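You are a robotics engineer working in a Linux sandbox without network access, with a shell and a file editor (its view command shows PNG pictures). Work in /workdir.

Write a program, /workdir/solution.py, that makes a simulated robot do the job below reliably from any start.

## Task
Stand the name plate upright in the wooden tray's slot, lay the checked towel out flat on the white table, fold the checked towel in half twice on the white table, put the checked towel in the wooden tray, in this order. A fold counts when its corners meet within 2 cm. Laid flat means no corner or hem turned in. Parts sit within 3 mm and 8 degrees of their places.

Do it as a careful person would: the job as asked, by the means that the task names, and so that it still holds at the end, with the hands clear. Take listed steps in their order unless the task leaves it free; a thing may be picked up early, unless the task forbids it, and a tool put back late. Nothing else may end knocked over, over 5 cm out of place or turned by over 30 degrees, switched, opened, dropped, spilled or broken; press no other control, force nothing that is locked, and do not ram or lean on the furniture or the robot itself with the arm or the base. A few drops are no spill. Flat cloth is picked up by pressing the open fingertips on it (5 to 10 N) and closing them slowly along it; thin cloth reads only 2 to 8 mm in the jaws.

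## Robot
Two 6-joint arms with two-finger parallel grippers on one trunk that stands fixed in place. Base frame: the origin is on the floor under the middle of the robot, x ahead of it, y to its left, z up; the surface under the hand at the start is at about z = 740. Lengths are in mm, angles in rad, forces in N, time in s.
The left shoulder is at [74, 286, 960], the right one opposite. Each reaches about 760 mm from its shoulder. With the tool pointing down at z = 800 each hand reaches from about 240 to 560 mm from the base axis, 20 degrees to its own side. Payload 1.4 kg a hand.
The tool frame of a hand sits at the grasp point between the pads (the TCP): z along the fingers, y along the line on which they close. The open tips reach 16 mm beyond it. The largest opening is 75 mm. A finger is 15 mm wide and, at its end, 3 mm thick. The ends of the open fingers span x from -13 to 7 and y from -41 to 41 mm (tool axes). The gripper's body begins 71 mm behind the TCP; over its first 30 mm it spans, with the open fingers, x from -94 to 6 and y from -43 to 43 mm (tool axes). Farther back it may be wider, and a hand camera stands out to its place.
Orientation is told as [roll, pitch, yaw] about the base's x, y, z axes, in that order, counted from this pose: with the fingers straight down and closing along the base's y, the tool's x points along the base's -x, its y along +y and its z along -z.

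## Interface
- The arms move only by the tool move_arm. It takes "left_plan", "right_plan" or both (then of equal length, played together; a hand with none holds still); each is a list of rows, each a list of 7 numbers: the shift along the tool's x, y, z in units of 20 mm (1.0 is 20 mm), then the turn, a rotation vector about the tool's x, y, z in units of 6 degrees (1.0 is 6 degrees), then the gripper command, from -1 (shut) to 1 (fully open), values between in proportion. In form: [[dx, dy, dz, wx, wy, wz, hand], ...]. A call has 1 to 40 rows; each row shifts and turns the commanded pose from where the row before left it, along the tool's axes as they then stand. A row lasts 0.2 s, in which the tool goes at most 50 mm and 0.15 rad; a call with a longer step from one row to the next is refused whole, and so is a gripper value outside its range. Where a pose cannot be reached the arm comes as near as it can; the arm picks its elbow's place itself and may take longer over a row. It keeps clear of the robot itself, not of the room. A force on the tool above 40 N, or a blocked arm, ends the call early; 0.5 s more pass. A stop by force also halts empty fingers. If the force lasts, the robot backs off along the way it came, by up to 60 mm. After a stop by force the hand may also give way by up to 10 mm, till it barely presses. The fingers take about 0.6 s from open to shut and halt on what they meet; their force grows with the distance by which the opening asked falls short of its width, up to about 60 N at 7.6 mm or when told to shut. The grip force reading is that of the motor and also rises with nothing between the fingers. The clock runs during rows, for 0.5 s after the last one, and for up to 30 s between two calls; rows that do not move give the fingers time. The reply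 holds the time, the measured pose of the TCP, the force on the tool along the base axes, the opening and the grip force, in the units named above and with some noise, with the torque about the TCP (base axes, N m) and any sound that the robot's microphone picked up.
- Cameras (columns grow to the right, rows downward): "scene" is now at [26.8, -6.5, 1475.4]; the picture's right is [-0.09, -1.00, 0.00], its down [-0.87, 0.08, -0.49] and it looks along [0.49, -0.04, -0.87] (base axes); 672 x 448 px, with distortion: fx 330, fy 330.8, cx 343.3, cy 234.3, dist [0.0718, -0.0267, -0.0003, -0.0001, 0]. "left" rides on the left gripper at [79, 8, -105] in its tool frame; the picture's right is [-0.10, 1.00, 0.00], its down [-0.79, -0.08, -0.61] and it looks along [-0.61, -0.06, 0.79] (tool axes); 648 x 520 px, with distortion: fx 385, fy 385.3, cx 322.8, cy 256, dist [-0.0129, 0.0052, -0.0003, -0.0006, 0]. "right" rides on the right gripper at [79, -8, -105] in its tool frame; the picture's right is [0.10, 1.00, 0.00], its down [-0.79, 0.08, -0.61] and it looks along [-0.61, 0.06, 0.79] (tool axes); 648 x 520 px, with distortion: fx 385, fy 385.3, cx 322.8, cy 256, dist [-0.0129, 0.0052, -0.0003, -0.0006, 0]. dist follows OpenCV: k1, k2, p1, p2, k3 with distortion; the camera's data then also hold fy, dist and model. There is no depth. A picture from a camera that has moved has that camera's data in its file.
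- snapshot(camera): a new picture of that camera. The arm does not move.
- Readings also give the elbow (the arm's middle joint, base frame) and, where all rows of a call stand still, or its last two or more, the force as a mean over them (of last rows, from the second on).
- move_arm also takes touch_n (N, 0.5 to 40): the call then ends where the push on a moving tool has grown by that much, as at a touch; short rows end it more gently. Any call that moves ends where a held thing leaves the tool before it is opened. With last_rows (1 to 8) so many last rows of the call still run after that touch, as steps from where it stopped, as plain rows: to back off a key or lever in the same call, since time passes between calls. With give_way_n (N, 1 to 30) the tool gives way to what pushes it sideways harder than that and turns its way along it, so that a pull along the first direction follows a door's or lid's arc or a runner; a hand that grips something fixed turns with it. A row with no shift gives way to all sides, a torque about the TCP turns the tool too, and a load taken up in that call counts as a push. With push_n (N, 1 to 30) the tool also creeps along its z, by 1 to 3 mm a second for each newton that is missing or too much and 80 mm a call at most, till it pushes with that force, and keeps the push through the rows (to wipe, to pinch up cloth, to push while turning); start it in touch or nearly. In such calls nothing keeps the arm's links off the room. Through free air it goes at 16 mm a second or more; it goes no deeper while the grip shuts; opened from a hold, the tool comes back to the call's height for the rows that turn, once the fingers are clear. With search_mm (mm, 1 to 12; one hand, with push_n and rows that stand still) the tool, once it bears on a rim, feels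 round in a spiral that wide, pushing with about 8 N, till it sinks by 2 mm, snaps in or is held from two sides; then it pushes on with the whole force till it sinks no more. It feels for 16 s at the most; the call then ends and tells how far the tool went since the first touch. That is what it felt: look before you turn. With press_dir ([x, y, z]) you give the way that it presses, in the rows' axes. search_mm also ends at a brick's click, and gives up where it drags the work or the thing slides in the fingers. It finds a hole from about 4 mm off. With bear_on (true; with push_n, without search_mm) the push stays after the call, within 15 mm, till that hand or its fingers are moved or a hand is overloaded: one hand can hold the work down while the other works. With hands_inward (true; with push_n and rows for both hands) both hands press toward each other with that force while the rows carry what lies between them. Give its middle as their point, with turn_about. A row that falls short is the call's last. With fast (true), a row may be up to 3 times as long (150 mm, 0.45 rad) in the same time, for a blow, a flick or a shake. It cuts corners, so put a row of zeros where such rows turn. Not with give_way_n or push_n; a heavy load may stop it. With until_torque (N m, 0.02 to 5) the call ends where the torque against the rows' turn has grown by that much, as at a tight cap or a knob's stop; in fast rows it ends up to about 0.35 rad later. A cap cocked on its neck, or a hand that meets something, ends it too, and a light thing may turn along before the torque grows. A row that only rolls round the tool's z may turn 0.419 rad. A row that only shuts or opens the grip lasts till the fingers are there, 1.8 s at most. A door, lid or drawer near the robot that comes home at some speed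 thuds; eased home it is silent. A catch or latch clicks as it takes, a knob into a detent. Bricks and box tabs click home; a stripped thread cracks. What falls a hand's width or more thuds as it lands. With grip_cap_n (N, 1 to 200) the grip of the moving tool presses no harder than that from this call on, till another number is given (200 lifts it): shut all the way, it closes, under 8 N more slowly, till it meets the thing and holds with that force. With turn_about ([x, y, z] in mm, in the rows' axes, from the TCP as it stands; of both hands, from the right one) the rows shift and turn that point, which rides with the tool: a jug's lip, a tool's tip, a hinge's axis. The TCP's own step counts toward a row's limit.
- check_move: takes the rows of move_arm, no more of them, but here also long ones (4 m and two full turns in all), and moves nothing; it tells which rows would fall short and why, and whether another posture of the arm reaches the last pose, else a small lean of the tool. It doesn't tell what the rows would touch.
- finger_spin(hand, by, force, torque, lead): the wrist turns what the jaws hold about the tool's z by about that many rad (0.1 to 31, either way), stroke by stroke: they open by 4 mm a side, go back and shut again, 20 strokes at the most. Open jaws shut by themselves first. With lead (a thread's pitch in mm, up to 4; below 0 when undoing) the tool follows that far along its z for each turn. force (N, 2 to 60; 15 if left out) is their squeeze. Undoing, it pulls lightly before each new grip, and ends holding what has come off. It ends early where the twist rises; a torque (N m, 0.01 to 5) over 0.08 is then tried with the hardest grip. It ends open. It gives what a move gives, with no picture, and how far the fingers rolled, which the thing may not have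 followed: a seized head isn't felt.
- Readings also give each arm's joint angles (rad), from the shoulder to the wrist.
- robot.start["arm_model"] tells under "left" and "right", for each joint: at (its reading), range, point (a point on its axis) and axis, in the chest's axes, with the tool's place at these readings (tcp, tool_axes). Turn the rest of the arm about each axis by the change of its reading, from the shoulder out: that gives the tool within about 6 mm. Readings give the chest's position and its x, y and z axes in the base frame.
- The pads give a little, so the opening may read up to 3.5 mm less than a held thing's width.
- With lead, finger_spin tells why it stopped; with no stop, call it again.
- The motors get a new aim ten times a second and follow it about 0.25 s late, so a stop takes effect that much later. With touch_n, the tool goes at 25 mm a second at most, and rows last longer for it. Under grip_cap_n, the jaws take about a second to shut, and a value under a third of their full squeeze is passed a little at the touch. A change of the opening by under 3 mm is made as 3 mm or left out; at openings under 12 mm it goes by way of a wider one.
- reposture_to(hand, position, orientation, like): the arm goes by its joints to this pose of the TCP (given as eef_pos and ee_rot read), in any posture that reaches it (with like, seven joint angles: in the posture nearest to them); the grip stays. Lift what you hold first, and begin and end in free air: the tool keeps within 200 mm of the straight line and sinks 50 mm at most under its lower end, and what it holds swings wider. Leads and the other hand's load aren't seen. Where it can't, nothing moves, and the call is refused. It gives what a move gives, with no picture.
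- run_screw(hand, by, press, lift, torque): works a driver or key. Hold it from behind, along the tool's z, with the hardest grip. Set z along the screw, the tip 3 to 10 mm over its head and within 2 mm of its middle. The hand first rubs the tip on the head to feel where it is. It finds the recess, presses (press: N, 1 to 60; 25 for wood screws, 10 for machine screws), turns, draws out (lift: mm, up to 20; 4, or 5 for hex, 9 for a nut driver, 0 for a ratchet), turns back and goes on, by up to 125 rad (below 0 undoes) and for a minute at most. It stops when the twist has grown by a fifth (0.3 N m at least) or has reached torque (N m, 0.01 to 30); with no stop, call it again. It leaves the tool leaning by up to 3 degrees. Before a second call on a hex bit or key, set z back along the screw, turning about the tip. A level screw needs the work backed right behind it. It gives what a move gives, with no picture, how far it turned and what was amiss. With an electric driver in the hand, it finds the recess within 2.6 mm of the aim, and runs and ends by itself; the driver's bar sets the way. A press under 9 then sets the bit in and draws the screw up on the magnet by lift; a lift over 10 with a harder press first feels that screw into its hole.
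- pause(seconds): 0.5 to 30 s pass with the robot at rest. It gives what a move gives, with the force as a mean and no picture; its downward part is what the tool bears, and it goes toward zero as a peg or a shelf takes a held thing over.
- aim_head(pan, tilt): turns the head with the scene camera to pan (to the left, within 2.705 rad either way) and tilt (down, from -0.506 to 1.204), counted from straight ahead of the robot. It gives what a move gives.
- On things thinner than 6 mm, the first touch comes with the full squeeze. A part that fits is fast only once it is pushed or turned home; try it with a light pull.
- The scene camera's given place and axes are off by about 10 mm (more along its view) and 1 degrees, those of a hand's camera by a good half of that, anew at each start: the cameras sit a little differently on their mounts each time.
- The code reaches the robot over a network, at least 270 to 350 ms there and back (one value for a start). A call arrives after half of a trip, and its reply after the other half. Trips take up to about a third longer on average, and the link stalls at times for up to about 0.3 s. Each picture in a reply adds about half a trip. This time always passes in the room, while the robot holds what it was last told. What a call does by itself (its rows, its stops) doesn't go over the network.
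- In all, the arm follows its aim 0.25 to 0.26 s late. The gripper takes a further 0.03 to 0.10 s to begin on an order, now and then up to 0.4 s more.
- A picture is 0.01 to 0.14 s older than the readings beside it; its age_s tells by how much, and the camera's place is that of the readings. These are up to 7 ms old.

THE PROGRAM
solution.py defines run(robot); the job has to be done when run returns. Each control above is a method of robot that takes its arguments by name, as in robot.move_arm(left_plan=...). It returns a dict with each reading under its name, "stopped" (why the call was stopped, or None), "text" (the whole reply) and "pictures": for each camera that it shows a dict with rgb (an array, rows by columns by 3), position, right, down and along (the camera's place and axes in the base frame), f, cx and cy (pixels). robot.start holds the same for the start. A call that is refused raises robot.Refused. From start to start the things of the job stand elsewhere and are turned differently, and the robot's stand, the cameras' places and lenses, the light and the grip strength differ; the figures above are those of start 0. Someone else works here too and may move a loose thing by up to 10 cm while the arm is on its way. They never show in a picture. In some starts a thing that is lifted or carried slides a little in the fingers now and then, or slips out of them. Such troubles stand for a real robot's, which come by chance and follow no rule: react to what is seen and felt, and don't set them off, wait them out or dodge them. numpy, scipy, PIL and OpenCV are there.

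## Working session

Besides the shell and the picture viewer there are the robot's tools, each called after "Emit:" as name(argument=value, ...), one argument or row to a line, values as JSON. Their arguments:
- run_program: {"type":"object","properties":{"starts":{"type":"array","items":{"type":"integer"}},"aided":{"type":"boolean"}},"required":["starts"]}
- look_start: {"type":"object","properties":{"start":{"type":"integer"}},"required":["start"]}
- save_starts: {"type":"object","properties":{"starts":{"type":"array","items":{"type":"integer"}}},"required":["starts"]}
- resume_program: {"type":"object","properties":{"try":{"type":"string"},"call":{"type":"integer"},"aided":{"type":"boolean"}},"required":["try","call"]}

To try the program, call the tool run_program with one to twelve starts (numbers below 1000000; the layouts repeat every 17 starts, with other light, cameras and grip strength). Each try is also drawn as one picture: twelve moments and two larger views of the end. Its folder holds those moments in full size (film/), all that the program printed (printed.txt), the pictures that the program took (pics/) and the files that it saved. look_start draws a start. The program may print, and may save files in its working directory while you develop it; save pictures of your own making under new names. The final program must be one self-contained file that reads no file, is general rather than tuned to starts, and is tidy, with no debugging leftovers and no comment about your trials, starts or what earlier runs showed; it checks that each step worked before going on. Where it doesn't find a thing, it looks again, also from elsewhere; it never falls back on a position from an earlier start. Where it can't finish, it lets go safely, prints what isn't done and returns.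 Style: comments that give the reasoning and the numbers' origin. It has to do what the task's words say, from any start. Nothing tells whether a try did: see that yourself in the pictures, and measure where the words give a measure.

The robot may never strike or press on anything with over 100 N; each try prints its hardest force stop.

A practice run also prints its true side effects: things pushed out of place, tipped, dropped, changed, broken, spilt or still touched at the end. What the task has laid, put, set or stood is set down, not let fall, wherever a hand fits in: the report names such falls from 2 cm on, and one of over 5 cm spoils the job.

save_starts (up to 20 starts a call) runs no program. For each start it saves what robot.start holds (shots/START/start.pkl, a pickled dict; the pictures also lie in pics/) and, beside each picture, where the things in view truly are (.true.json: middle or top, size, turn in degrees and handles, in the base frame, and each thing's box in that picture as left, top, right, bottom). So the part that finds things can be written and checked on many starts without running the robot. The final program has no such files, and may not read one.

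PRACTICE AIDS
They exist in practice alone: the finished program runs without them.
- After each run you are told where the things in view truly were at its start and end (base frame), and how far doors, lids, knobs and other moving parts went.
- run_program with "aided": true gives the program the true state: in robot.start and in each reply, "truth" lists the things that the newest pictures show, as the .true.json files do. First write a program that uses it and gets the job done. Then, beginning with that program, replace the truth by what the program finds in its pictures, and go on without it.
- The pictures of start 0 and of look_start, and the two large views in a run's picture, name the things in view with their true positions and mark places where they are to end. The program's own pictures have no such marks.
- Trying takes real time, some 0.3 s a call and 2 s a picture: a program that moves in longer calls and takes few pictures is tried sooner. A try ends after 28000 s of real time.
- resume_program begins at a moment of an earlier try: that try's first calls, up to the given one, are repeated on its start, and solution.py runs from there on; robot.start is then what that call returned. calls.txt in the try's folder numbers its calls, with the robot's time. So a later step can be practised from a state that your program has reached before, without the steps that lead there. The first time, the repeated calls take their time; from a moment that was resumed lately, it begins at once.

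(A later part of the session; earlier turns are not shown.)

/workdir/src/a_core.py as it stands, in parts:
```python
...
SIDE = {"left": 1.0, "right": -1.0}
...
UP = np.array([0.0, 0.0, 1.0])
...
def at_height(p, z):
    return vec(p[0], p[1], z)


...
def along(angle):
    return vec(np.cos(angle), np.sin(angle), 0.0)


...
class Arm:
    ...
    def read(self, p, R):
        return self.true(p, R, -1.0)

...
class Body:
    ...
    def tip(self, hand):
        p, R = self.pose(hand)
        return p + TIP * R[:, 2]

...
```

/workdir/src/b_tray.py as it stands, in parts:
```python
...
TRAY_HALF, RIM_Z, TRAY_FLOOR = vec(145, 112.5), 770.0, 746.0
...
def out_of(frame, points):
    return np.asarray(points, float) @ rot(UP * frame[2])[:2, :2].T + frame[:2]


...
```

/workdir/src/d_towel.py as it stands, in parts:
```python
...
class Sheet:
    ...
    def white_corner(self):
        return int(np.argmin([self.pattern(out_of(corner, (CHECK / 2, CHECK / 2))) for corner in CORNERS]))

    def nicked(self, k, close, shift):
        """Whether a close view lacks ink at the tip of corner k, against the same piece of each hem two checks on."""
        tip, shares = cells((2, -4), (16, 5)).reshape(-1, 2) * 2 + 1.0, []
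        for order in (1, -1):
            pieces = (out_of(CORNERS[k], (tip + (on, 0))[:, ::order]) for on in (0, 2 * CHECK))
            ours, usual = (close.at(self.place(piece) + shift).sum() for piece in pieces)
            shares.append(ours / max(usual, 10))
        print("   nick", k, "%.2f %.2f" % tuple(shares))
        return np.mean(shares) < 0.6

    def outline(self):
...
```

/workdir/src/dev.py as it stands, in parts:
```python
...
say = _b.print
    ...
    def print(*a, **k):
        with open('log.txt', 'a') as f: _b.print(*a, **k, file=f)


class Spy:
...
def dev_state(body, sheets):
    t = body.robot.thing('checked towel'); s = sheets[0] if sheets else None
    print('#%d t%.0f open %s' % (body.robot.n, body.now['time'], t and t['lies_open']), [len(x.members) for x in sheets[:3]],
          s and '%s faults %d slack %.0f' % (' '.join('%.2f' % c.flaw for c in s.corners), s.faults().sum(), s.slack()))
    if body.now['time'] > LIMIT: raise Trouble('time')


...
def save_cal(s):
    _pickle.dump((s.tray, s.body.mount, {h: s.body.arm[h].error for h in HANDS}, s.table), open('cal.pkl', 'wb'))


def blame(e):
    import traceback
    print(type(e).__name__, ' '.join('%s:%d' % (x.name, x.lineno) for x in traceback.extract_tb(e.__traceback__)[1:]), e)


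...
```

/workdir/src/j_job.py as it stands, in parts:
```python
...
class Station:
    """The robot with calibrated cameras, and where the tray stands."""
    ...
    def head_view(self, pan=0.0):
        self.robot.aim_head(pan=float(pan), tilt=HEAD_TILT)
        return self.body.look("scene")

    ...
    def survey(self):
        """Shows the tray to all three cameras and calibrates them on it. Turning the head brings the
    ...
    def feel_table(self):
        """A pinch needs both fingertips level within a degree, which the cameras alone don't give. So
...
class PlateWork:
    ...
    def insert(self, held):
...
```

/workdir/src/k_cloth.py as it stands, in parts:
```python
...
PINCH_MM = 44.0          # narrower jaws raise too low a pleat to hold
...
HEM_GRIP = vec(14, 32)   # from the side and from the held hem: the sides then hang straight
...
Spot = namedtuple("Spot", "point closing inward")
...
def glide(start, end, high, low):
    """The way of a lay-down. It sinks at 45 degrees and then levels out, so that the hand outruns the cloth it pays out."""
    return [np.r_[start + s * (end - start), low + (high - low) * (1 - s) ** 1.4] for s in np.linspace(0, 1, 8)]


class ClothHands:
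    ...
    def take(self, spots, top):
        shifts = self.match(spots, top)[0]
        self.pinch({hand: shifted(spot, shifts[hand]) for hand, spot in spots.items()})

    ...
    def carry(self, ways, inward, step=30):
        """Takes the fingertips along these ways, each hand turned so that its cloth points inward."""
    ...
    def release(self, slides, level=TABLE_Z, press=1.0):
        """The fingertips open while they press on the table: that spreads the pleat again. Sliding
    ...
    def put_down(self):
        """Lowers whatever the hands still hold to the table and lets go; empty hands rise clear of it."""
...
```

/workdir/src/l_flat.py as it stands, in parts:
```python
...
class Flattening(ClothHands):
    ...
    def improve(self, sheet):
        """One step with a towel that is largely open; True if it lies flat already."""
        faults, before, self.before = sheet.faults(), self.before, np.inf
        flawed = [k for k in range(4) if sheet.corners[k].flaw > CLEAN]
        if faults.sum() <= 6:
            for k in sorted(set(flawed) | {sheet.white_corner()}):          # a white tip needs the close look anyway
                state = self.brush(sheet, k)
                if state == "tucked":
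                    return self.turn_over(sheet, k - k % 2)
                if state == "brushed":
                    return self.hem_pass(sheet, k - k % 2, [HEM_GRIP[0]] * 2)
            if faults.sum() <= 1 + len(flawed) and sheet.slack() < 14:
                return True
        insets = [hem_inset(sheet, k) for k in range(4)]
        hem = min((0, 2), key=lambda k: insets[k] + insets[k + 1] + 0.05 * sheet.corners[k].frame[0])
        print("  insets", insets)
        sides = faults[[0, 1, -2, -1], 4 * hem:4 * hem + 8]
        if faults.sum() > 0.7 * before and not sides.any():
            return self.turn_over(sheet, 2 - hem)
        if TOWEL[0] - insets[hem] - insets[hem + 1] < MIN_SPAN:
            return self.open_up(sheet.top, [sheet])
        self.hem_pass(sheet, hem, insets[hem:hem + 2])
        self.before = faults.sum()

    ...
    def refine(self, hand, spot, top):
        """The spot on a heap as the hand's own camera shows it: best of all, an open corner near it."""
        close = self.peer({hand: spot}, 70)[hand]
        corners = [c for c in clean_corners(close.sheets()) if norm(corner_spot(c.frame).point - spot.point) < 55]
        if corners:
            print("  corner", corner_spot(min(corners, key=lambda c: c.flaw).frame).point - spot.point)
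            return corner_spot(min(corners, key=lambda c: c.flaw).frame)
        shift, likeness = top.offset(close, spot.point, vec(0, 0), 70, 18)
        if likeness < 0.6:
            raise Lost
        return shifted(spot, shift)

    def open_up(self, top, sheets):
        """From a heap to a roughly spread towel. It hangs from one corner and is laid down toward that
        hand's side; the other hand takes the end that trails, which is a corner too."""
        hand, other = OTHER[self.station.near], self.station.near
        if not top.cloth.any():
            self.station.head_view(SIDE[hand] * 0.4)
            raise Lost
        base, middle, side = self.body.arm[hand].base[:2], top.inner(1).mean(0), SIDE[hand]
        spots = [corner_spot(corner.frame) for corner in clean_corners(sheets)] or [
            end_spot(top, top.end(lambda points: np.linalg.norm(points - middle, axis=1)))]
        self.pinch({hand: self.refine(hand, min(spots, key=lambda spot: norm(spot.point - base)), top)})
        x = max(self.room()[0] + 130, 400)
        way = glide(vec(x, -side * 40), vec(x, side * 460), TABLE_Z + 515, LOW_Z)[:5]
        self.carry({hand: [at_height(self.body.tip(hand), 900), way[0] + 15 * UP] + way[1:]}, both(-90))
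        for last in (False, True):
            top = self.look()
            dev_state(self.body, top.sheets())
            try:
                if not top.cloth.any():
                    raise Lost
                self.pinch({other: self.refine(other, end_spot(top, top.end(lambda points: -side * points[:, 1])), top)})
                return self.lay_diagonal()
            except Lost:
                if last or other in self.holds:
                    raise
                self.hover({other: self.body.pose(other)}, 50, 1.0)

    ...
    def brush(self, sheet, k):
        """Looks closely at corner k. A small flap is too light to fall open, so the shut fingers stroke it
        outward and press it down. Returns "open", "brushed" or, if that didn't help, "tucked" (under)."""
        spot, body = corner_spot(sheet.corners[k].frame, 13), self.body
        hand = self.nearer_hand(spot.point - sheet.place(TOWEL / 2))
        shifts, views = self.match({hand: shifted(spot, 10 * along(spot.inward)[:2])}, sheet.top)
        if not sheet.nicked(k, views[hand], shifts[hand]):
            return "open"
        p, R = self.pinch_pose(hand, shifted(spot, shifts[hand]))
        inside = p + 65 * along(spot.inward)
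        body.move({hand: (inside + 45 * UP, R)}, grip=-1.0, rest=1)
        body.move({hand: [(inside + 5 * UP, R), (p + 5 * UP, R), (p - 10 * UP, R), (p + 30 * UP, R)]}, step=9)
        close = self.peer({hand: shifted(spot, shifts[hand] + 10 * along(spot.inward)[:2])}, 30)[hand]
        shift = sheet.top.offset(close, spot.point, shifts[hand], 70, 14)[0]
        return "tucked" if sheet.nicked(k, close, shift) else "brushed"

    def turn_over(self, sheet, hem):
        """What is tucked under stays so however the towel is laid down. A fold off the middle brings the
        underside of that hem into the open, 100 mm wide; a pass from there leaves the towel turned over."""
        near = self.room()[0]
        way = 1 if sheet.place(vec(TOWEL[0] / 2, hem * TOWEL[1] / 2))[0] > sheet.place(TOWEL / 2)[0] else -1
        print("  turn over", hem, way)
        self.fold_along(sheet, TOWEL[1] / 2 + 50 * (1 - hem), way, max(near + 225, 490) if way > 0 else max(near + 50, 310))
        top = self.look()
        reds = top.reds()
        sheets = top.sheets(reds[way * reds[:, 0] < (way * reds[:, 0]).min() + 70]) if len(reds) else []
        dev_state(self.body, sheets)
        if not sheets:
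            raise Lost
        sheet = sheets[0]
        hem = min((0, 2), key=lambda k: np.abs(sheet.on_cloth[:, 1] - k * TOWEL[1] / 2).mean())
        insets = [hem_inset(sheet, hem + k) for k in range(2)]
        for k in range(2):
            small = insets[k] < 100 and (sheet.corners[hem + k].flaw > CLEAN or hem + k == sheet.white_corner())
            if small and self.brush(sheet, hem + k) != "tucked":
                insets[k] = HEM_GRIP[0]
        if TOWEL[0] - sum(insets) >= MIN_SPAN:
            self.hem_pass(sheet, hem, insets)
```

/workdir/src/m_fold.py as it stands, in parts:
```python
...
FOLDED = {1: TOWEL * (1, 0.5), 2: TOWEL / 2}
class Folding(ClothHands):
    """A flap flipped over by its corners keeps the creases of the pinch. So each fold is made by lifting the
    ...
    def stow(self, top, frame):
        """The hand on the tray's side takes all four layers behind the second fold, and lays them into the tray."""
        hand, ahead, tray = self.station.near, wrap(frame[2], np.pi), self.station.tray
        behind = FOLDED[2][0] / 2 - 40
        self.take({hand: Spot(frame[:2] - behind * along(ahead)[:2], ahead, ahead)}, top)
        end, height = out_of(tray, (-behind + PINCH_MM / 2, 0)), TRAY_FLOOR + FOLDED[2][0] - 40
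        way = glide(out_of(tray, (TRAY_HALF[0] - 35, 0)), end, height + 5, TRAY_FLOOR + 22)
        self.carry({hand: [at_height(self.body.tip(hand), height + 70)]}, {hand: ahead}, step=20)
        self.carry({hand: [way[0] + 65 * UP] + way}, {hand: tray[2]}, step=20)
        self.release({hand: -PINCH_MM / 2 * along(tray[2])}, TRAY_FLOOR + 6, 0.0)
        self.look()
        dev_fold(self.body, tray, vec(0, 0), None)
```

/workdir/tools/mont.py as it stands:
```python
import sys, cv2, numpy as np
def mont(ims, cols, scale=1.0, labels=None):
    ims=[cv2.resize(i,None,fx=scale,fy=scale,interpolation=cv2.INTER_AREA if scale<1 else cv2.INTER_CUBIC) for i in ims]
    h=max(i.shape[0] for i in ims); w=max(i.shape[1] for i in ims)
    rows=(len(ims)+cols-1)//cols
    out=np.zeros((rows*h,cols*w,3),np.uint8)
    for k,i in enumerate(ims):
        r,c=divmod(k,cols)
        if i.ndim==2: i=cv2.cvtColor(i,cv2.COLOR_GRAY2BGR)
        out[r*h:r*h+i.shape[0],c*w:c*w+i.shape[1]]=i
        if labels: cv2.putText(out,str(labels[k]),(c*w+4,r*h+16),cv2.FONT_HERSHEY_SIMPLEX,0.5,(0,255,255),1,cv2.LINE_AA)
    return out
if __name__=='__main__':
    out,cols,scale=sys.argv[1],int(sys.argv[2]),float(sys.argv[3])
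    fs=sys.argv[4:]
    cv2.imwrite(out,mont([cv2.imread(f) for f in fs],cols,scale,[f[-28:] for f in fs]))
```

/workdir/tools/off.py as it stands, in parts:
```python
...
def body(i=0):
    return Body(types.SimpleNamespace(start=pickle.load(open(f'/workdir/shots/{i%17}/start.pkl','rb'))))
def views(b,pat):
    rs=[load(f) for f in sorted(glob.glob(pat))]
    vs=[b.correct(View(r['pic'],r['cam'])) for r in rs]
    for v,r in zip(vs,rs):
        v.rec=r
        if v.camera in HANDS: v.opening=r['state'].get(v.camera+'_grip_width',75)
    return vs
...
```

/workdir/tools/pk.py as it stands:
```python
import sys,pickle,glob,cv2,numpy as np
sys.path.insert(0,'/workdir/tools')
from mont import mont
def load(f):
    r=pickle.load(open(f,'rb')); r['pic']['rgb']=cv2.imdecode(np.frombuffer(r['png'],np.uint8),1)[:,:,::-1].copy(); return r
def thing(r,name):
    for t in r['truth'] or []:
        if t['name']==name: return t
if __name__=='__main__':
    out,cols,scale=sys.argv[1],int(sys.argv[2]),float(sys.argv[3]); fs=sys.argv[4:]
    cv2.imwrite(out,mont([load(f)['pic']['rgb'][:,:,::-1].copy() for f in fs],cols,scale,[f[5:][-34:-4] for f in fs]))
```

View /workdir/tmp/v.png

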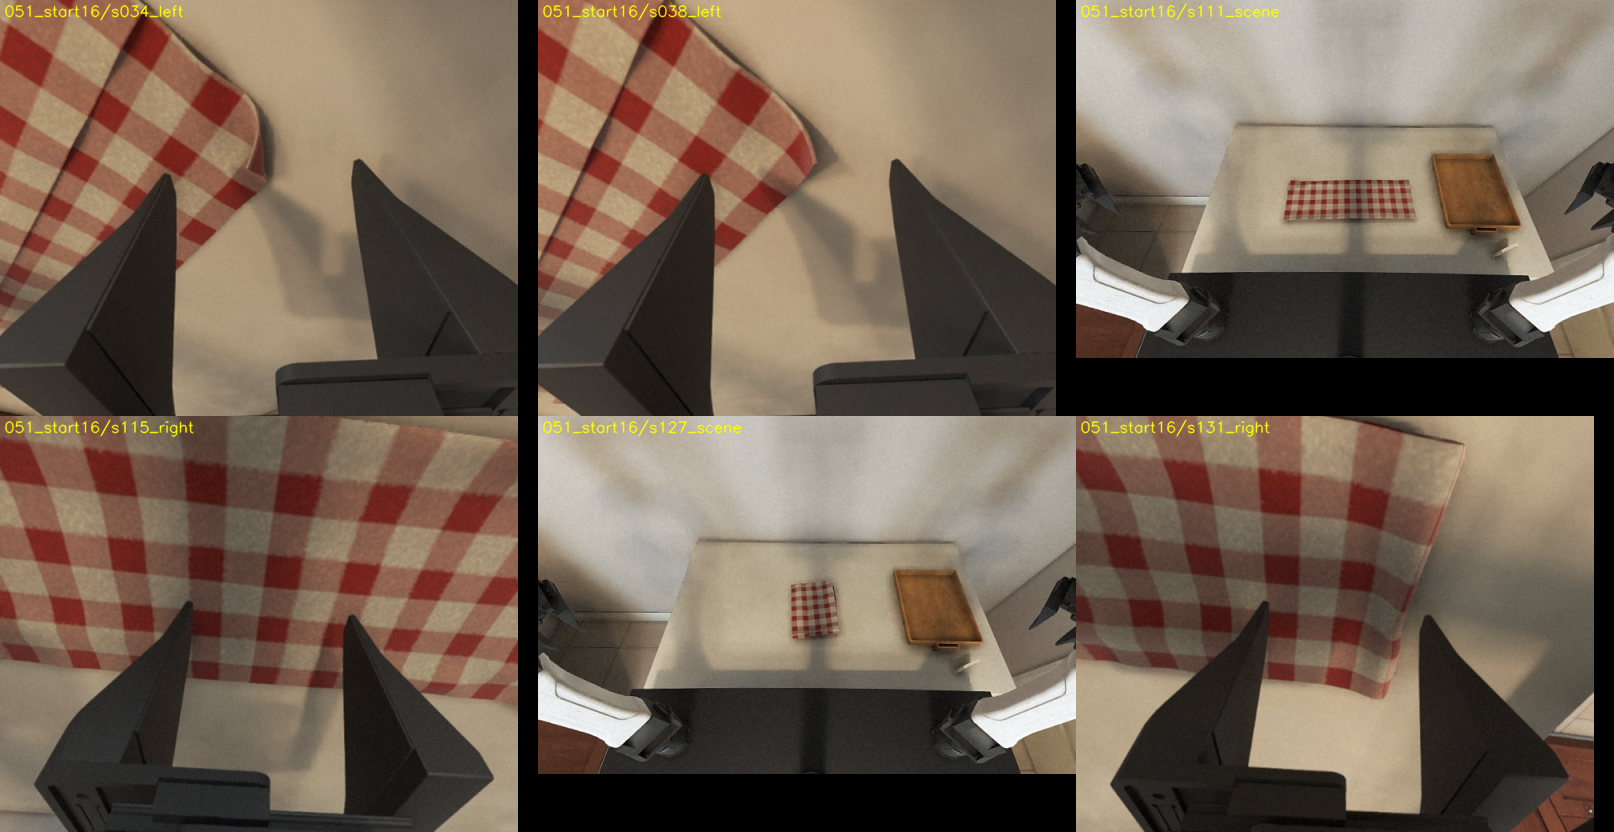

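```bash
cd /workdir && ls runs | tail -70 | tr '\n' ' '; D=$(ls -d runs/021*|head -1); echo $D; awk '/^def run/,0' $D/solution.py | head -70; cat $D/printed.txt | tail -30 | cut -c1-260
```

```text
030_start8 031_start130 032_start130 032_start14 032_start147 032_start164 032_start2 033_start0 033_start11 033_start14 033_start3 033_start7 033_start8 034_start0 034_start11 034_start14 034_start3 034_start7 034_start8 035_start3 036_start3 037_start0 037_start3 037_start8 037_start9 038_start0 038_start1 038_start11 038_start14 038_start3 038_start4 038_start5 038_start7 038_start8 038_start9 039_start0 039_start11 039_start16 039_start2 039_start3 039_start5 039_start6 039_start8 039_start9 040_start0 040_start1 040_start11 040_start16 040_start2 040_start3 040_start4 040_start5 040_start6 040_start7 040_start8 040_start9 041_start16 042_start11 043_start11 044_start16 045_start11 046_start11 047_start11 048_start11 049_start16 050_start11 050_start4 050_start6 050_start7 051_start16 runs/021_start0
def run(robot):
    x=X(robot); b=x.b; x.robot.v=False
    h='right'
    def one(xx,y,z,lean=0):
        R=rot(vec(0,-rad(lean),0))@tool_down(rad(90)); p=vec(xx,y,z)-TIP*R[:,2]
        if b.arm[h].margin(p,R)<0.05: print('margin',h,xx,z,lean,b.arm[h].margin(p,R))
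        return {h:(p,R)}
    x.pinch({h:((436,46),0)},look=True)
    b.move({h:x.P(h,(436,30,860),0)},step=20); x.tw(False)
    b.move({h:x.P(h,(436,0,990),0,15)},step=20,rest=2); x.tw(); b.look(h)
    x.seq([one(480,-80,990,20)],step=20)
    for q in [one(640,-80,985,40),one(600,-80,930,35),one(510,-80,840,30),one(430,-80,780,30),one(360,-80,750,30)]:
        b.move(q,step=20); x.tw(False)
    b.look(h)
    b.jaws([h],opening(20),rows=3); x.tw(False)
    x.seq([one(335,-80,785,30),one(335,-80,830,10)],step=12); x.tw(False)
    b.look(h)
    x.park(); x.tw()
    x.pinch({h:((378,-80),90)},look=True)
    x.seq([one(400,-80,830,0),one(460,-80,920,10),one(480,-80,1010,25)],step=20); x.tw()
    for q in [one(600,-420,1020,35),one(590,-420,960,35),one(510,-420,860,30),one(430,-420,795,25),one(365,-420,760,20)]:
        b.move(q,step=20); x.tw(False)
    b.jaws([h],opening(14),rows=3); x.tw(False)
    x.seq([one(355,-420,795,20),one(355,-420,850,10)],step=12); x.tw(False)
    b.look(h)
    x.park(); x.tw()
pinch right [433.2  46.  755.8] [  0. -10.   0.]
   towel  ([[524.0, -93.0, 748.0], [491.0, -103.0, 756.0], [490.0, 165.0, 741.0], [475.0, 169.0, 741.0]], 0.32, 875.0) [array([249.5, 518.3, 963.4]), array([439.4,  29.5, 858.7])] [20.1, 2.7]
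   towel  ([[520.0, -27.0, 785.0], [491.0, -30.0, 785.0], [484.0, 2.0, 784.0], [456.0, 5.0, 772.0]], 0.08, 999.0) [array([249.5, 518.3, 963.4]), array([439. ,   0.3, 985.7])] [20.1, 2.7]
margin right 640 985 40 -1.0
   towel  ([[649.0, -40.0, 777.0], [636.0, -73.0, 786.0], [618.0, -63.0, 779.0], [605.0, -89.0, 778.0]], 0.08, 1005.0) [array([249.6, 518.4, 963.5]), array([615.2, -80.7, 987.1])] [20.1, 2.7]
   towel  ([[628.0, -43.0, 741.0], [617.0, -80.0, 751.0], [588.0, -73.0, 742.0], [585.0, -102.0, 741.0]], 0.08, 948.0) [array([249.5, 518.5, 963.5]), array([577.6, -85.6, 930. ])] [20.1, 2.7]
   towel  ([[622.0, -37.0, 747.0], [612.0, -71.0, 757.0], [572.0, -47.0, 741.0], [589.0, -98.0, 741.0]], 0.17, 865.0) [array([249.6, 518.5, 963.6]), array([485.9, -83.5, 845.2])] [20.1, 2.7]
   towel  ([[598.0, -21.0, 747.0], [597.0, -54.0, 755.0], [566.0, -45.0, 741.0], [582.0, -87.0, 741.0]], 0.24, 809.0) [array([249.6, 518.5, 963.6]), array([404.1, -82.5, 788.6])] [20.1, 2.7]
   towel  ([[544.0, -17.0, 746.0], [543.0, -53.0, 757.0], [518.0, -42.0, 741.0], [543.0, -76.0, 741.0]], 0.26, 782.0) [array([249.6, 518.5, 963.6]), array([334.2, -82.5, 762.4])] [20.1, 2.7]
   towel  ([[544.0, -17.0, 747.0], [544.0, -53.0, 757.0], [518.0, -43.0, 741.0], [543.0, -76.0, 741.0]], 0.26, 779.0) [array([249.6, 518.6, 963.6]), array([333.4, -82.2, 762. ])] [20.1, 20.1]
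   towel  ([[544.0, -17.0, 747.0], [544.0, -53.0, 757.0], [518.0, -43.0, 741.0], [543.0, -76.0, 741.0]], 0.27, 775.0) [array([249.6, 518.6, 963.6]), array([308.8, -82.6, 843.2])] [20.1, 20.1]
   towel  ([[544.0, -17.0, 747.0], [544.0, -53.0, 757.0], [518.0, -43.0, 741.0], [543.0, -76.0, 741.0]], 0.27, 775.0) [array([250.3, 522.3, 966. ]), array([ 226.9, -520.6,  979.4])] [20.1, 20.1]
pinch right [378. -80. 756.] [ 0.  0. 90.]
   towel  ([[487.0, 6.0, 848.0], [497.0, -14.0, 854.0], [478.0, -5.0, 821.0], [466.0, -21.0, 834.0]], 0.09, 1043.0) [array([250. , 522.1, 965.9]), array([ 458.7,  -83.3, 1011.5])] [20.1, 4.2]
   towel  ([[603.0, -334.0, 859.0], [607.0, -349.0, 865.0], [593.0, -340.0, 829.0], [581.0, -358.0, 844.0]], 0.09, 1050.0) [array([250. , 522.1, 965.9]), array([ 574.5, -421.9, 1020.1])] [20.1, 4.2]
   towel  ([[589.0, -331.0, 797.0], [593.0, -348.0, 802.0], [579.0, -338.0, 766.0], [568.0, -356.0, 783.0]], 0.08, 988.0) [array([250. , 522. , 965.9]), array([ 563.7, -422. ,  958.7])] [20.1, 4.2]
   towel  ([[531.0, -315.0, 751.0], [556.0, -342.0, 761.0], [546.0, -332.0, 748.0], [540.0, -358.0, 749.0]], 0.15, 897.0) [array([250. , 522. , 965.9]), array([ 481.9, -422.9,  865.3])] [20.1, 4.2]
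   towel  ([[538.0, -315.0, 752.0], [556.0, -347.0, 761.0], [548.0, -333.0, 750.0], [540.0, -359.0, 749.0]], 0.22, 838.0) [array([249.9, 522. , 965.9]), array([ 400.1, -420.7,  804.7])] [20.1, 4.2]
   towel  ([[496.0, -315.0, 752.0], [502.0, -344.0, 765.0], [509.0, -332.0, 755.0], [502.0, -358.0, 752.0]], 0.23, 811.0) [array([249.9, 522. , 965.9]), array([ 338.5, -422.8,  773.6])] [20.1, 4.2]
   towel  ([[496.0, -315.0, 752.0], [501.0, -345.0, 765.0], [509.0, -332.0, 755.0], [502.0, -358.0, 751.0]], 0.23, 804.0) [array([249.8, 522. , 965.9]), array([ 336.3, -422.3,  773.2])] [20.1, 14.1]
   towel  ([[497.0, -315.0, 752.0], [500.0, -345.0, 766.0], [510.0, -332.0, 753.0], [502.0, -359.0, 751.0]], 0.23, 803.0) [array([249.8, 522. , 965.9]), array([ 327.6, -423.7,  864. ])] [20.1, 14.1]
   towel  ([[497.0, -315.0, 752.0], [500.0, -345.0, 766.0], [510.0, -332.0, 753.0], [502.0, -359.0, 751.0]], 0.23, 803.0) [array([249.7, 522.1, 965.9]), array([ 228.1, -520.2,  981.6])] [20.1, 14.1]
```

```bash
cd /workdir && grep -ho ' w[0-9.]* c' runs/04[0-9]_*/log.txt runs/05*/log.txt | awk '{print substr($1,2)}' | sort -n | uniq -c | tr '\n' ';'; cat tools/lg.py; cat tools/build.sh; python - <<'E'
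import sys; sys.path.insert(0,'tools')
from pk import *
for n in ('002_scene','030_scene','060_scene','086_scene','111_scene'):
    r=load('runs/051_start16/s%s.pkl'%n); t=thing(r,'checked towel'); print(n,t['own_corners'],t['lies_open'])
print(t)
E
```

```text
     25 0.0;      1 1.5;      1 1.7;      2 1.8;      2 1.9;     21 2.0;     11 2.1;     17 2.2;     51 2.3;      1 2.4;      1 2.5;      6 2.6;      5 2.7;      1 2.8;      1 2.9;      3 3.0;      3 3.1;      2 3.2;      3 3.4;      2 3.5;      1 3.6;      1 3.9;      1 4.2;      1 5.2;      1 6.1;"""lg.py run starts: condensed logs"""
import sys,re
run=sys.argv[1]
for i in sys.argv[2:]:
    out=[]
    for l in open(f'runs/{run}_start{i}/log.txt'):
        l=l.rstrip()
        if "level" in l: out.append("~"+l.split()[-1].replace("0.","")); continue
        if "offset" in l:
            m=re.findall(r'-?[\d.]+',l); 
            if float(m[2])<0.86 or max(abs(float(m[0])),abs(float(m[1])))>int(__import__("os").environ.get("OFF",20)): out.append('off(%s,%s %s)'%(m[0][:-1],m[1][:-1],m[2]))
            continue
        m=re.match(r'#(\d+) ([lr]) (\S+) y(\S+) w(\S+) c(\d) d(\d+) (.*)',l)
        if m: out.append('%s:c%s/%s w%s'%(m[2],m[6],m[7],m[5])+('!(%s y%s %s)'%(m[3],m[4],m[8]) if float(m[5])<0.5 else '')); continue
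        m=re.match(r'#(\d+) t(\d+) open (\S+) (.*)',l)
        if m: out.append('\n  #%s %s %s |'%(m[1],m[3],re.sub(r'(\d\.\d)\d',r'\1',m[4]).replace('faults ','f').replace('slack ','s'))); continue
        out.append(re.sub(r'np.float64\((\d+).0\)',r'\1',l.strip()))
    print('==',i,' '.join(out))
#!/bin/bash
cd /workdir; cat src/[a-y]_*.py src/dev.py ${1:-exp.py} > solution.py; python -m py_compile solution.py
002_scene [[277.0, -198.0, 741.0], [589.0, -177.0, 741.0], [568.0, 255.0, 741.0], [283.0, 206.0, 741.0]] 0.99
030_scene [[530.0, -216.0, 741.0], [437.0, -216.0, 743.0], [429.0, 218.0, 743.0], [500.0, 196.0, 760.0]] 0.65
060_scene [[610.0, -214.0, 741.0], [298.0, -224.0, 741.0], [279.0, 207.0, 742.0], [589.0, 205.0, 755.0]] 0.97
086_scene [[592.0, -206.0, 741.0], [277.0, -220.0, 741.0], [258.0, 217.0, 742.0], [565.0, 219.0, 758.0]] 1.0
111_scene [[515.0, -213.0, 743.0], [512.0, -211.0, 741.0], [495.0, 224.0, 741.0], [496.0, 212.0, 760.0]] 0.51
{'name': 'checked towel', 'centre': [432.0, 2.0, 743.0], 'corners': [[495.0, 224.0, 741.0], [346.0, 218.0, 751.0], [356.0, -219.0, 747.0], [515.0, -213.0, 743.0]], 'top_z': 760.0, 'own_corners': [[515.0, -213.0, 743.0], [512.0, -211.0, 741.0], [495.0, 224.0, 741.0], [496.0, 212.0, 760.0]], 'lies_open': 0.51}
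```

```bash
cd /workdir && python - <<'E'
import re
def sub(f,a,b):
    s=open(f).read(); assert s.count(a)==1,(f,a,s.count(a)); open(f,'w').write(s.replace(a,b))
sub('src/d_towel.py','''    def nicked(self, k, close, shift):
        """Whether a close view lacks ink at the tip of corner k, against the same piece of each hem two checks on."""''',
'''    def tip_ink(self, k, close, shift):
        """How much ink a close view shows at the tip of corner k, against the same piece of each hem two checks on."""''')
sub('src/d_towel.py','''        return np.mean(shares) < 0.6
''','''        return np.mean(shares)
''')
sub('src/l_flat.py','''        if not sheet.nicked(k, views[hand], shifts[hand]):
            return "open"''','''        before = sheet.tip_ink(k, views[hand], shifts[hand])
        if before > 0.7:
            return "open"''')
sub('src/l_flat.py','''        return "tucked" if sheet.nicked(k, close, shift) else "brushed"''','''        after = sheet.tip_ink(k, close, shift)
        return "tucked" if after < min(before + 0.15, 0.35) else "brushed"''')
sub('src/l_flat.py','''            if small and self.brush(sheet, hem + k) != "tucked":
                insets[k] = HEM_GRIP[0]''','''            if small:
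                self.brush(sheet, hem + k)
                insets[k] = HEM_GRIP[0]''')
sub('src/l_flat.py','''sorted(set(flawed) | {sheet.white_corner()}):          # a white tip needs the close look anyway''','''sorted(set(flawed) | {sheet.white_corner(), (sheet.white_corner() + 2) % 4}):''')
sub('src/l_flat.py','''            self.station.head_view(SIDE[hand] * 0.4)
            raise Lost''','''            raise Lost''')
sub('src/m_fold.py','''        behind = FOLDED[2][0] / 2 - 40
        self.take({hand: Spot(frame[:2] - behind * along(ahead)[:2], ahead, ahead)}, top)
        end, height = out_of(tray, (-behind + PINCH_MM / 2, 0)), TRAY_FLOOR + FOLDED[2][0] - 40
        way = glide(out_of(tray, (TRAY_HALF[0] - 35, 0)), end, height + 5, TRAY_FLOOR + 22)
        self.carry({hand: [at_height(self.body.tip(hand), height + 70)]}, {hand: ahead}, step=20)
        self.carry({hand: [way[0] + 65 * UP] + way}, {hand: tray[2]}, step=20)
        self.release({hand: -PINCH_MM / 2 * along(tray[2])}, TRAY_FLOOR + 6, 0.0)''','''        self.take({hand: Spot(frame[:2] - (FOLDED[2][0] / 2 - 10) * along(ahead)[:2], ahead, ahead)}, top)
        hanging = FOLDED[2][0] - 30
        way = glide(out_of(tray, (TRAY_HALF[0] + 5, 0)), out_of(tray, (-85, 0)), RIM_Z + hanging - 5, TRAY_FLOOR + 16)
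        self.carry({hand: [at_height(frame, RIM_Z + hanging + 50)]}, {hand: ahead}, step=20)
        self.carry({hand: [way[0] + 55 * UP] + way}, {hand: tray[2]}, step=20)
        self.release({hand: -10 * along(tray[2])}, TRAY_FLOOR + 6, 0.0)''')
sub('src/dev.py',"""    print('#%d t%.0f open %s' % (body.robot.n, body.now['time'], t and t['lies_open']),""","""    print('#%d t%.0f open %s' % (body.robot.n, body.now['time'], t and '%s(%s)' % (t['lies_open'], ','.join('%d' % (c[2] - 741) for c in t['own_corners']))),""")
E
cat > exp.py <<'E'
def run(robot):
    r=Spy(robot,False); s=Station(r); s.survey(); s.feel_table(); save_cal(s); f=Folding(s)
    try: f.run(); say('done',s.body.now['time'])
    except Exception as e: blame(e); say('not done', repr(e)); f.put_down()
LIMIT=520
E
cp exp.py exp_cloth.py; tools/build.sh
```

```text
(no output)
```

Emit:
run_program(
  starts=[0,1,2,3,4,5,6,7,8,9,11,13],
  aided=true,
)

```text
start 0: the program ran to its end; ended at 557 s after 249 calls; force stops 0; side effects: none; picture: runs/052_start0/film.png
truly, at the start (base frame, mm): name plate middle [210.0, -448.0, 768.0], turned -102.0 degrees; checked towel middle [447.0, 238.0, 759.0], its own corners [[408.0, 245.0, 741.0], [339.0, 164.0, 770.0], [445.0, 144.0, 741.0], [608.0, 287.0, 741.0]], 30% lying open; white table top [480.0, -55.0, 740.0], turned -90.0 degrees; linen tray top [470.0, -420.0, 746.0], turned -90.0 degrees; wooden tray middle [461.0, -420.0, 755.0], turned -90.0 degrees
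truly, at the end (base frame, mm): name plate middle [210.0, -448.0, 768.0], turned -102.0 degrees; checked towel middle [324.0, -27.0, 747.0], its own corners [[294.0, 202.0, 741.0], [324.0, 5.0, 741.0], [343.0, -194.0, 756.0], [451.0, -56.0, 741.0]], 50% lying open; white table top [480.0, -55.0, 740.0], turned -90.0 degrees; linen tray top [470.0, -420.0, 746.0], turned -90.0 degrees; wooden tray middle [461.0, -420.0, 755.0], turned -90.0 degrees
not done Trouble('time')

start 1: the program ran to its end; ended at 560 s after 262 calls; force stops 0; side effects: none; picture: runs/052_start1/film.png
truly, at the start (base frame, mm): name plate middle [319.0, -364.0, 768.0], turned -89.0 degrees; checked towel middle [547.0, 238.0, 759.0], its own corners [[508.0, 245.0, 741.0], [439.0, 164.0, 770.0], [545.0, 144.0, 741.0], [708.0, 287.0, 741.0]], 30% lying open; white table top [580.0, -55.0, 740.0], turned -90.0 degrees; linen tray top [570.0, -420.0, 746.0], turned -90.0 degrees; wooden tray middle [561.0, -420.0, 755.0], turned -90.0 degrees
truly, at the end (base frame, mm): name plate middle [319.0, -364.0, 768.0], turned -89.0 degrees; checked towel middle [484.0, -4.0, 742.0], its own corners [[609.0, -233.0, 741.0], [312.0, -203.0, 741.0], [350.0, 229.0, 746.0], [655.0, 193.0, 743.0]], 98% lying open; white table top [580.0, -55.0, 740.0], turned -90.0 degrees; linen tray top [570.0, -420.0, 746.0], turned -90.0 degrees; wooden tray middle [561.0, -420.0, 755.0], turned -90.0 degrees
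not done Trouble('time')

start 2: the program ran to its end; ended at 566 s after 261 calls; force stops 0; side effects: none; picture: runs/052_start2/film.png
truly, at the start (base frame, mm): name plate middle [257.0, -493.0, 768.0], turned -78.0 degrees; checked towel middle [447.0, 238.0, 759.0], its own corners [[408.0, 245.0, 741.0], [339.0, 164.0, 770.0], [445.0, 144.0, 741.0], [608.0, 287.0, 741.0]], 30% lying open; white table top [480.0, -55.0, 740.0], turned -90.0 degrees; linen tray top [470.0, -420.0, 746.0], turned -90.0 degrees; wooden tray middle [461.0, -420.0, 755.0], turned -90.0 degrees
truly, at the end (base frame, mm): name plate middle [257.0, -493.0, 768.0], turned -78.0 degrees; checked towel middle [432.0, -5.0, 742.0], its own corners [[281.0, -223.0, 748.0], [592.0, -218.0, 741.0], [580.0, 216.0, 741.0], [274.0, 203.0, 742.0]], 99% lying open; white table top [480.0, -55.0, 740.0], turned -90.0 degrees; linen tray top [470.0, -420.0, 746.0], turned -90.0 degrees; wooden tray middle [461.0, -420.0, 755.0], turned -90.0 degrees
not done Trouble('time')

start 3: the program ran to its end; ended at 527 s after 225 calls; force stops 0; side effects: none; picture: runs/052_start3/film.png
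truly, at the start (base frame, mm): name plate middle [210.0, -361.0, 768.0], turned -75.0 degrees; checked towel middle [397.0, 238.0, 759.0], its own corners [[358.0, 245.0, 741.0], [289.0, 164.0, 770.0], [395.0, 144.0, 741.0], [558.0, 287.0, 741.0]], 30% lying open; white table top [430.0, -55.0, 740.0], turned -90.0 degrees; linen tray top [420.0, -420.0, 746.0], turned -90.0 degrees; wooden tray middle [411.0, -420.0, 755.0], turned -90.0 degrees
truly, at the end (base frame, mm): name plate middle [210.0, -361.0, 768.0], turned -75.0 degrees; checked towel middle [328.0, -63.0, 745.0], its own corners [[504.0, 48.0, 747.0], [216.0, 175.0, 742.0], [464.0, -125.0, 751.0], [300.0, -307.0, 757.0]], 58% lying open; white table top [430.0, -55.0, 740.0], turned -90.0 degrees; linen tray top [420.0, -420.0, 746.0], turned -90.0 degrees; wooden tray middle [411.0, -420.0, 755.0], turned -90.0 degrees
not done Trouble('time')

start 4: the program ran to its end; ended at 562 s after 227 calls; force stops 0; side effects: linen towel is still touched; picture: runs/052_start4/film.png
truly, at the start (base frame, mm): name plate middle [249.0, -356.0, 768.0], turned -122.0 degrees; checked towel middle [447.0, 388.0, 759.0], its own corners [[408.0, 395.0, 741.0], [339.0, 314.0, 770.0], [445.0, 294.0, 741.0], [608.0, 437.0, 741.0]], 30% lying open; white table top [480.0, 95.0, 740.0], turned -90.0 degrees; linen tray top [470.0, -270.0, 746.0], turned -90.0 degrees; wooden tray middle [461.0, -270.0, 755.0], turned -90.0 degrees
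truly, at the end (base frame, mm): name plate middle [249.0, -356.0, 768.0], turned -122.0 degrees; checked towel middle [364.0, 145.0, 751.0], its own corners [[504.0, 71.0, 741.0], [438.0, 260.0, 741.0], [397.0, 194.0, 744.0], [297.0, -3.0, 744.0]], 45% lying open; white table top [480.0, 95.0, 740.0], turned -90.0 degrees; linen tray top [470.0, -271.0, 746.0], turned -90.0 degrees; wooden tray middle [461.0, -271.0, 755.0], turned -90.0 degrees
not done Trouble('time')

start 5: the program ran to its end; ended at 524 s after 221 calls; force stops 0; side effects: linen towel is still touched; picture: runs/052_start5/film.png
truly, at the start (base frame, mm): name plate middle [238.0, -357.0, 768.0], turned -58.0 degrees; checked towel middle [447.0, 238.0, 759.0], its own corners [[408.0, 245.0, 741.0], [339.0, 164.0, 770.0], [445.0, 144.0, 741.0], [608.0, 287.0, 741.0]], 30% lying open; white table top [480.0, -55.0, 740.0], turned -90.0 degrees; linen tray top [470.0, -420.0, 746.0], turned -90.0 degrees; wooden tray middle [461.0, -420.0, 755.0], turned -90.0 degrees
truly, at the end (base frame, mm): name plate middle [238.0, -357.0, 768.0], turned -58.0 degrees; checked towel middle [407.0, 160.0, 773.0], its own corners [[400.0, 266.0, 897.0], [382.0, 98.0, 745.0], [394.0, -47.0, 741.0], [400.0, 137.0, 741.0]], 28% lying open; white table top [480.0, -55.0, 740.0], turned -90.0 degrees; linen tray top [470.0, -420.0, 746.0], turned -90.0 degrees; wooden tray middle [461.0, -420.0, 755.0], turned -90.0 degrees
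not done Trouble('time')

start 6: the program ran to its end; ended at 566 s after 254 calls; force stops 0; side effects: none; picture: runs/052_start6/film.png
truly, at the start (base frame, mm): name plate middle [207.0, -370.0, 768.0], turned -91.0 degrees; checked towel middle [447.0, 288.0, 759.0], its own corners [[408.0, 295.0, 741.0], [339.0, 214.0, 770.0], [445.0, 194.0, 741.0], [608.0, 337.0, 741.0]], 30% lying open; white table top [480.0, -5.0, 740.0], turned -90.0 degrees; linen tray top [470.0, -370.0, 746.0], turned -90.0 degrees; wooden tray middle [461.0, -370.0, 755.0], turned -90.0 degrees
truly, at the end (base frame, mm): name plate middle [207.0, -370.0, 768.0], turned -91.0 degrees; checked towel middle [423.0, -1.0, 742.0], its own corners [[574.0, -223.0, 741.0], [260.0, -215.0, 743.0], [272.0, 221.0, 746.0], [587.0, 210.0, 743.0]], 100% lying open; white table top [480.0, -5.0, 740.0], turned -90.0 degrees; linen tray top [470.0, -370.0, 746.0], turned -90.0 degrees; wooden tray middle [461.0, -370.0, 755.0], turned -90.0 degrees
not done Trouble('time')

start 7: the program ran to its end; ended at 211 s after 82 calls; force stops 0; side effects: linen towel on the floor; picture: runs/052_start7/film.png
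truly, at the start (base frame, mm): name plate middle [358.0, -180.0, 768.0], turned -115.0 degrees; checked towel middle [547.0, 388.0, 759.0], its own corners [[508.0, 395.0, 741.0], [439.0, 314.0, 770.0], [545.0, 294.0, 741.0], [708.0, 437.0, 741.0]], 30% lying open; white table top [580.0, 95.0, 740.0], turned -90.0 degrees; linen tray top [570.0, -270.0, 746.0], turned -90.0 degrees; wooden tray middle [561.0, -270.0, 755.0], turned -90.0 degrees
truly, at the end (base frame, mm): name plate middle [358.0, -180.0, 768.0], turned -115.0 degrees; checked towel middle [325.0, 205.0, 16.0], its own corners [[434.0, 266.0, 1.0], [420.0, 250.0, 1.0], [336.0, 170.0, 1.0], [280.0, 1.0, 2.0]], 25% lying open; white table top [580.0, 95.0, 740.0], turned -90.0 degrees; linen tray top [570.0, -270.0, 746.0], turned -90.0 degrees
not done error("OpenCV(4.12.0) /io/opencv/modules/imgproc/src/imgwarp.cpp:1703: error: (-215:Assertion failed) !_map1.empty() in function 'remap'\n")

start 8: the program ran to its end; ended at 535 s after 214 calls; force stops 0; side effects: linen towel is still touched; picture: runs/052_start8/film.png
truly, at the start (base frame, mm): name plate middle [329.0, -442.0, 768.0], turned -107.0 degrees; checked towel middle [497.0, 188.0, 759.0], its own corners [[458.0, 195.0, 741.0], [389.0, 114.0, 770.0], [495.0, 94.0, 741.0], [658.0, 237.0, 741.0]], 30% lying open; white table top [530.0, -105.0, 740.0], turned -90.0 degrees; linen tray top [520.0, -470.0, 746.0], turned -90.0 degrees; wooden tray middle [511.0, -470.0, 755.0], turned -90.0 degrees
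truly, at the end (base frame, mm): name plate middle [329.0, -442.0, 768.0], turned -107.0 degrees; checked towel middle [304.0, -32.0, 770.0], its own corners [[329.0, -76.0, 741.0], [269.0, -239.0, 749.0], [449.0, 64.0, 741.0], [287.0, 204.0, 782.0]], 34% lying open; white table top [530.0, -105.0, 740.0], turned -90.0 degrees; wooden tray middle [511.0, -470.0, 755.0], turned -90.0 degrees
not done Trouble('time')

start 9: the program ran to its end; ended at 545 s after 234 calls; force stops 0; side effects: none; picture: runs/052_start9/film.png
truly, at the start (base frame, mm): name plate middle [276.0, -302.0, 768.0], turned -74.0 degrees; checked towel middle [497.0, 288.0, 759.0], its own corners [[458.0, 295.0, 741.0], [389.0, 214.0, 770.0], [495.0, 194.0, 741.0], [658.0, 337.0, 741.0]], 30% lying open; white table top [530.0, -5.0, 740.0], turned -90.0 degrees; linen tray top [520.0, -370.0, 746.0], turned -90.0 degrees; wooden tray middle [511.0, -370.0, 755.0], turned -90.0 degrees
truly, at the end (base frame, mm): name plate middle [276.0, -302.0, 768.0], turned -74.0 degrees; checked towel middle [375.0, -36.0, 749.0], its own corners [[486.0, -79.0, 743.0], [321.0, -66.0, 741.0], [526.0, -114.0, 741.0], [413.0, 133.0, 751.0]], 39% lying open; white table top [530.0, -5.0, 740.0], turned -90.0 degrees; linen tray top [520.0, -370.0, 746.0], turned -90.0 degrees; wooden tray middle [511.0, -370.0, 755.0], turned -90.0 degrees
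not done Trouble('time')

start 11: the program ran to its end; ended at 543 s after 215 calls; force stops 0; side effects: none; picture: runs/052_start11/film.png
truly, at the start (base frame, mm): name plate middle [181.0, -220.0, 768.0], turned -94.0 degrees; checked towel middle [397.0, 388.0, 759.0], its own corners [[358.0, 395.0, 741.0], [289.0, 314.0, 770.0], [395.0, 294.0, 741.0], [558.0, 437.0, 741.0]], 30% lying open; white table top [430.0, 95.0, 740.0], turned -90.0 degrees; linen tray top [420.0, -270.0, 746.0], turned -90.0 degrees; wooden tray middle [411.0, -270.0, 755.0], turned -90.0 degrees
truly, at the end (base frame, mm): name plate middle [181.0, -220.0, 768.0], turned -94.0 degrees; checked towel middle [435.0, 108.0, 743.0], its own corners [[280.0, 323.0, 751.0], [583.0, 319.0, 741.0], [545.0, -38.0, 741.0], [294.0, -84.0, 741.0]], 92% lying open; white table top [430.0, 95.0, 740.0], turned -90.0 degrees; linen tray top [420.0, -270.0, 746.0], turned -90.0 degrees; wooden tray middle [411.0, -270.0, 755.0], turned -90.0 degrees
not done Trouble('time')

start 13: the program ran to its end; ended at 547 s after 243 calls; force stops 0; side effects: none; picture: runs/052_start13/film.png
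truly, at the start (base frame, mm): name plate middle [269.0, -336.0, 768.0], turned -80.0 degrees; checked towel middle [447.0, 388.0, 759.0], its own corners [[408.0, 395.0, 741.0], [339.0, 314.0, 770.0], [445.0, 294.0, 741.0], [608.0, 437.0, 741.0]], 30% lying open; white table top [480.0, 95.0, 740.0], turned -90.0 degrees; linen tray top [470.0, -270.0, 746.0], turned -90.0 degrees; wooden tray middle [461.0, -270.0, 755.0], turned -90.0 degrees
truly, at the end (base frame, mm): name plate middle [269.0, -336.0, 768.0], turned -80.0 degrees; checked towel middle [425.0, 99.0, 742.0], its own corners [[267.0, -118.0, 741.0], [572.0, -116.0, 741.0], [581.0, 315.0, 741.0], [268.0, 317.0, 742.0]], 98% lying open; white table top [480.0, 95.0, 740.0], turned -90.0 degrees; linen tray top [470.0, -270.0, 746.0], turned -90.0 degrees; wooden tray middle [461.0, -270.0, 755.0], turned -90.0 degrees
not done Trouble('time')
```

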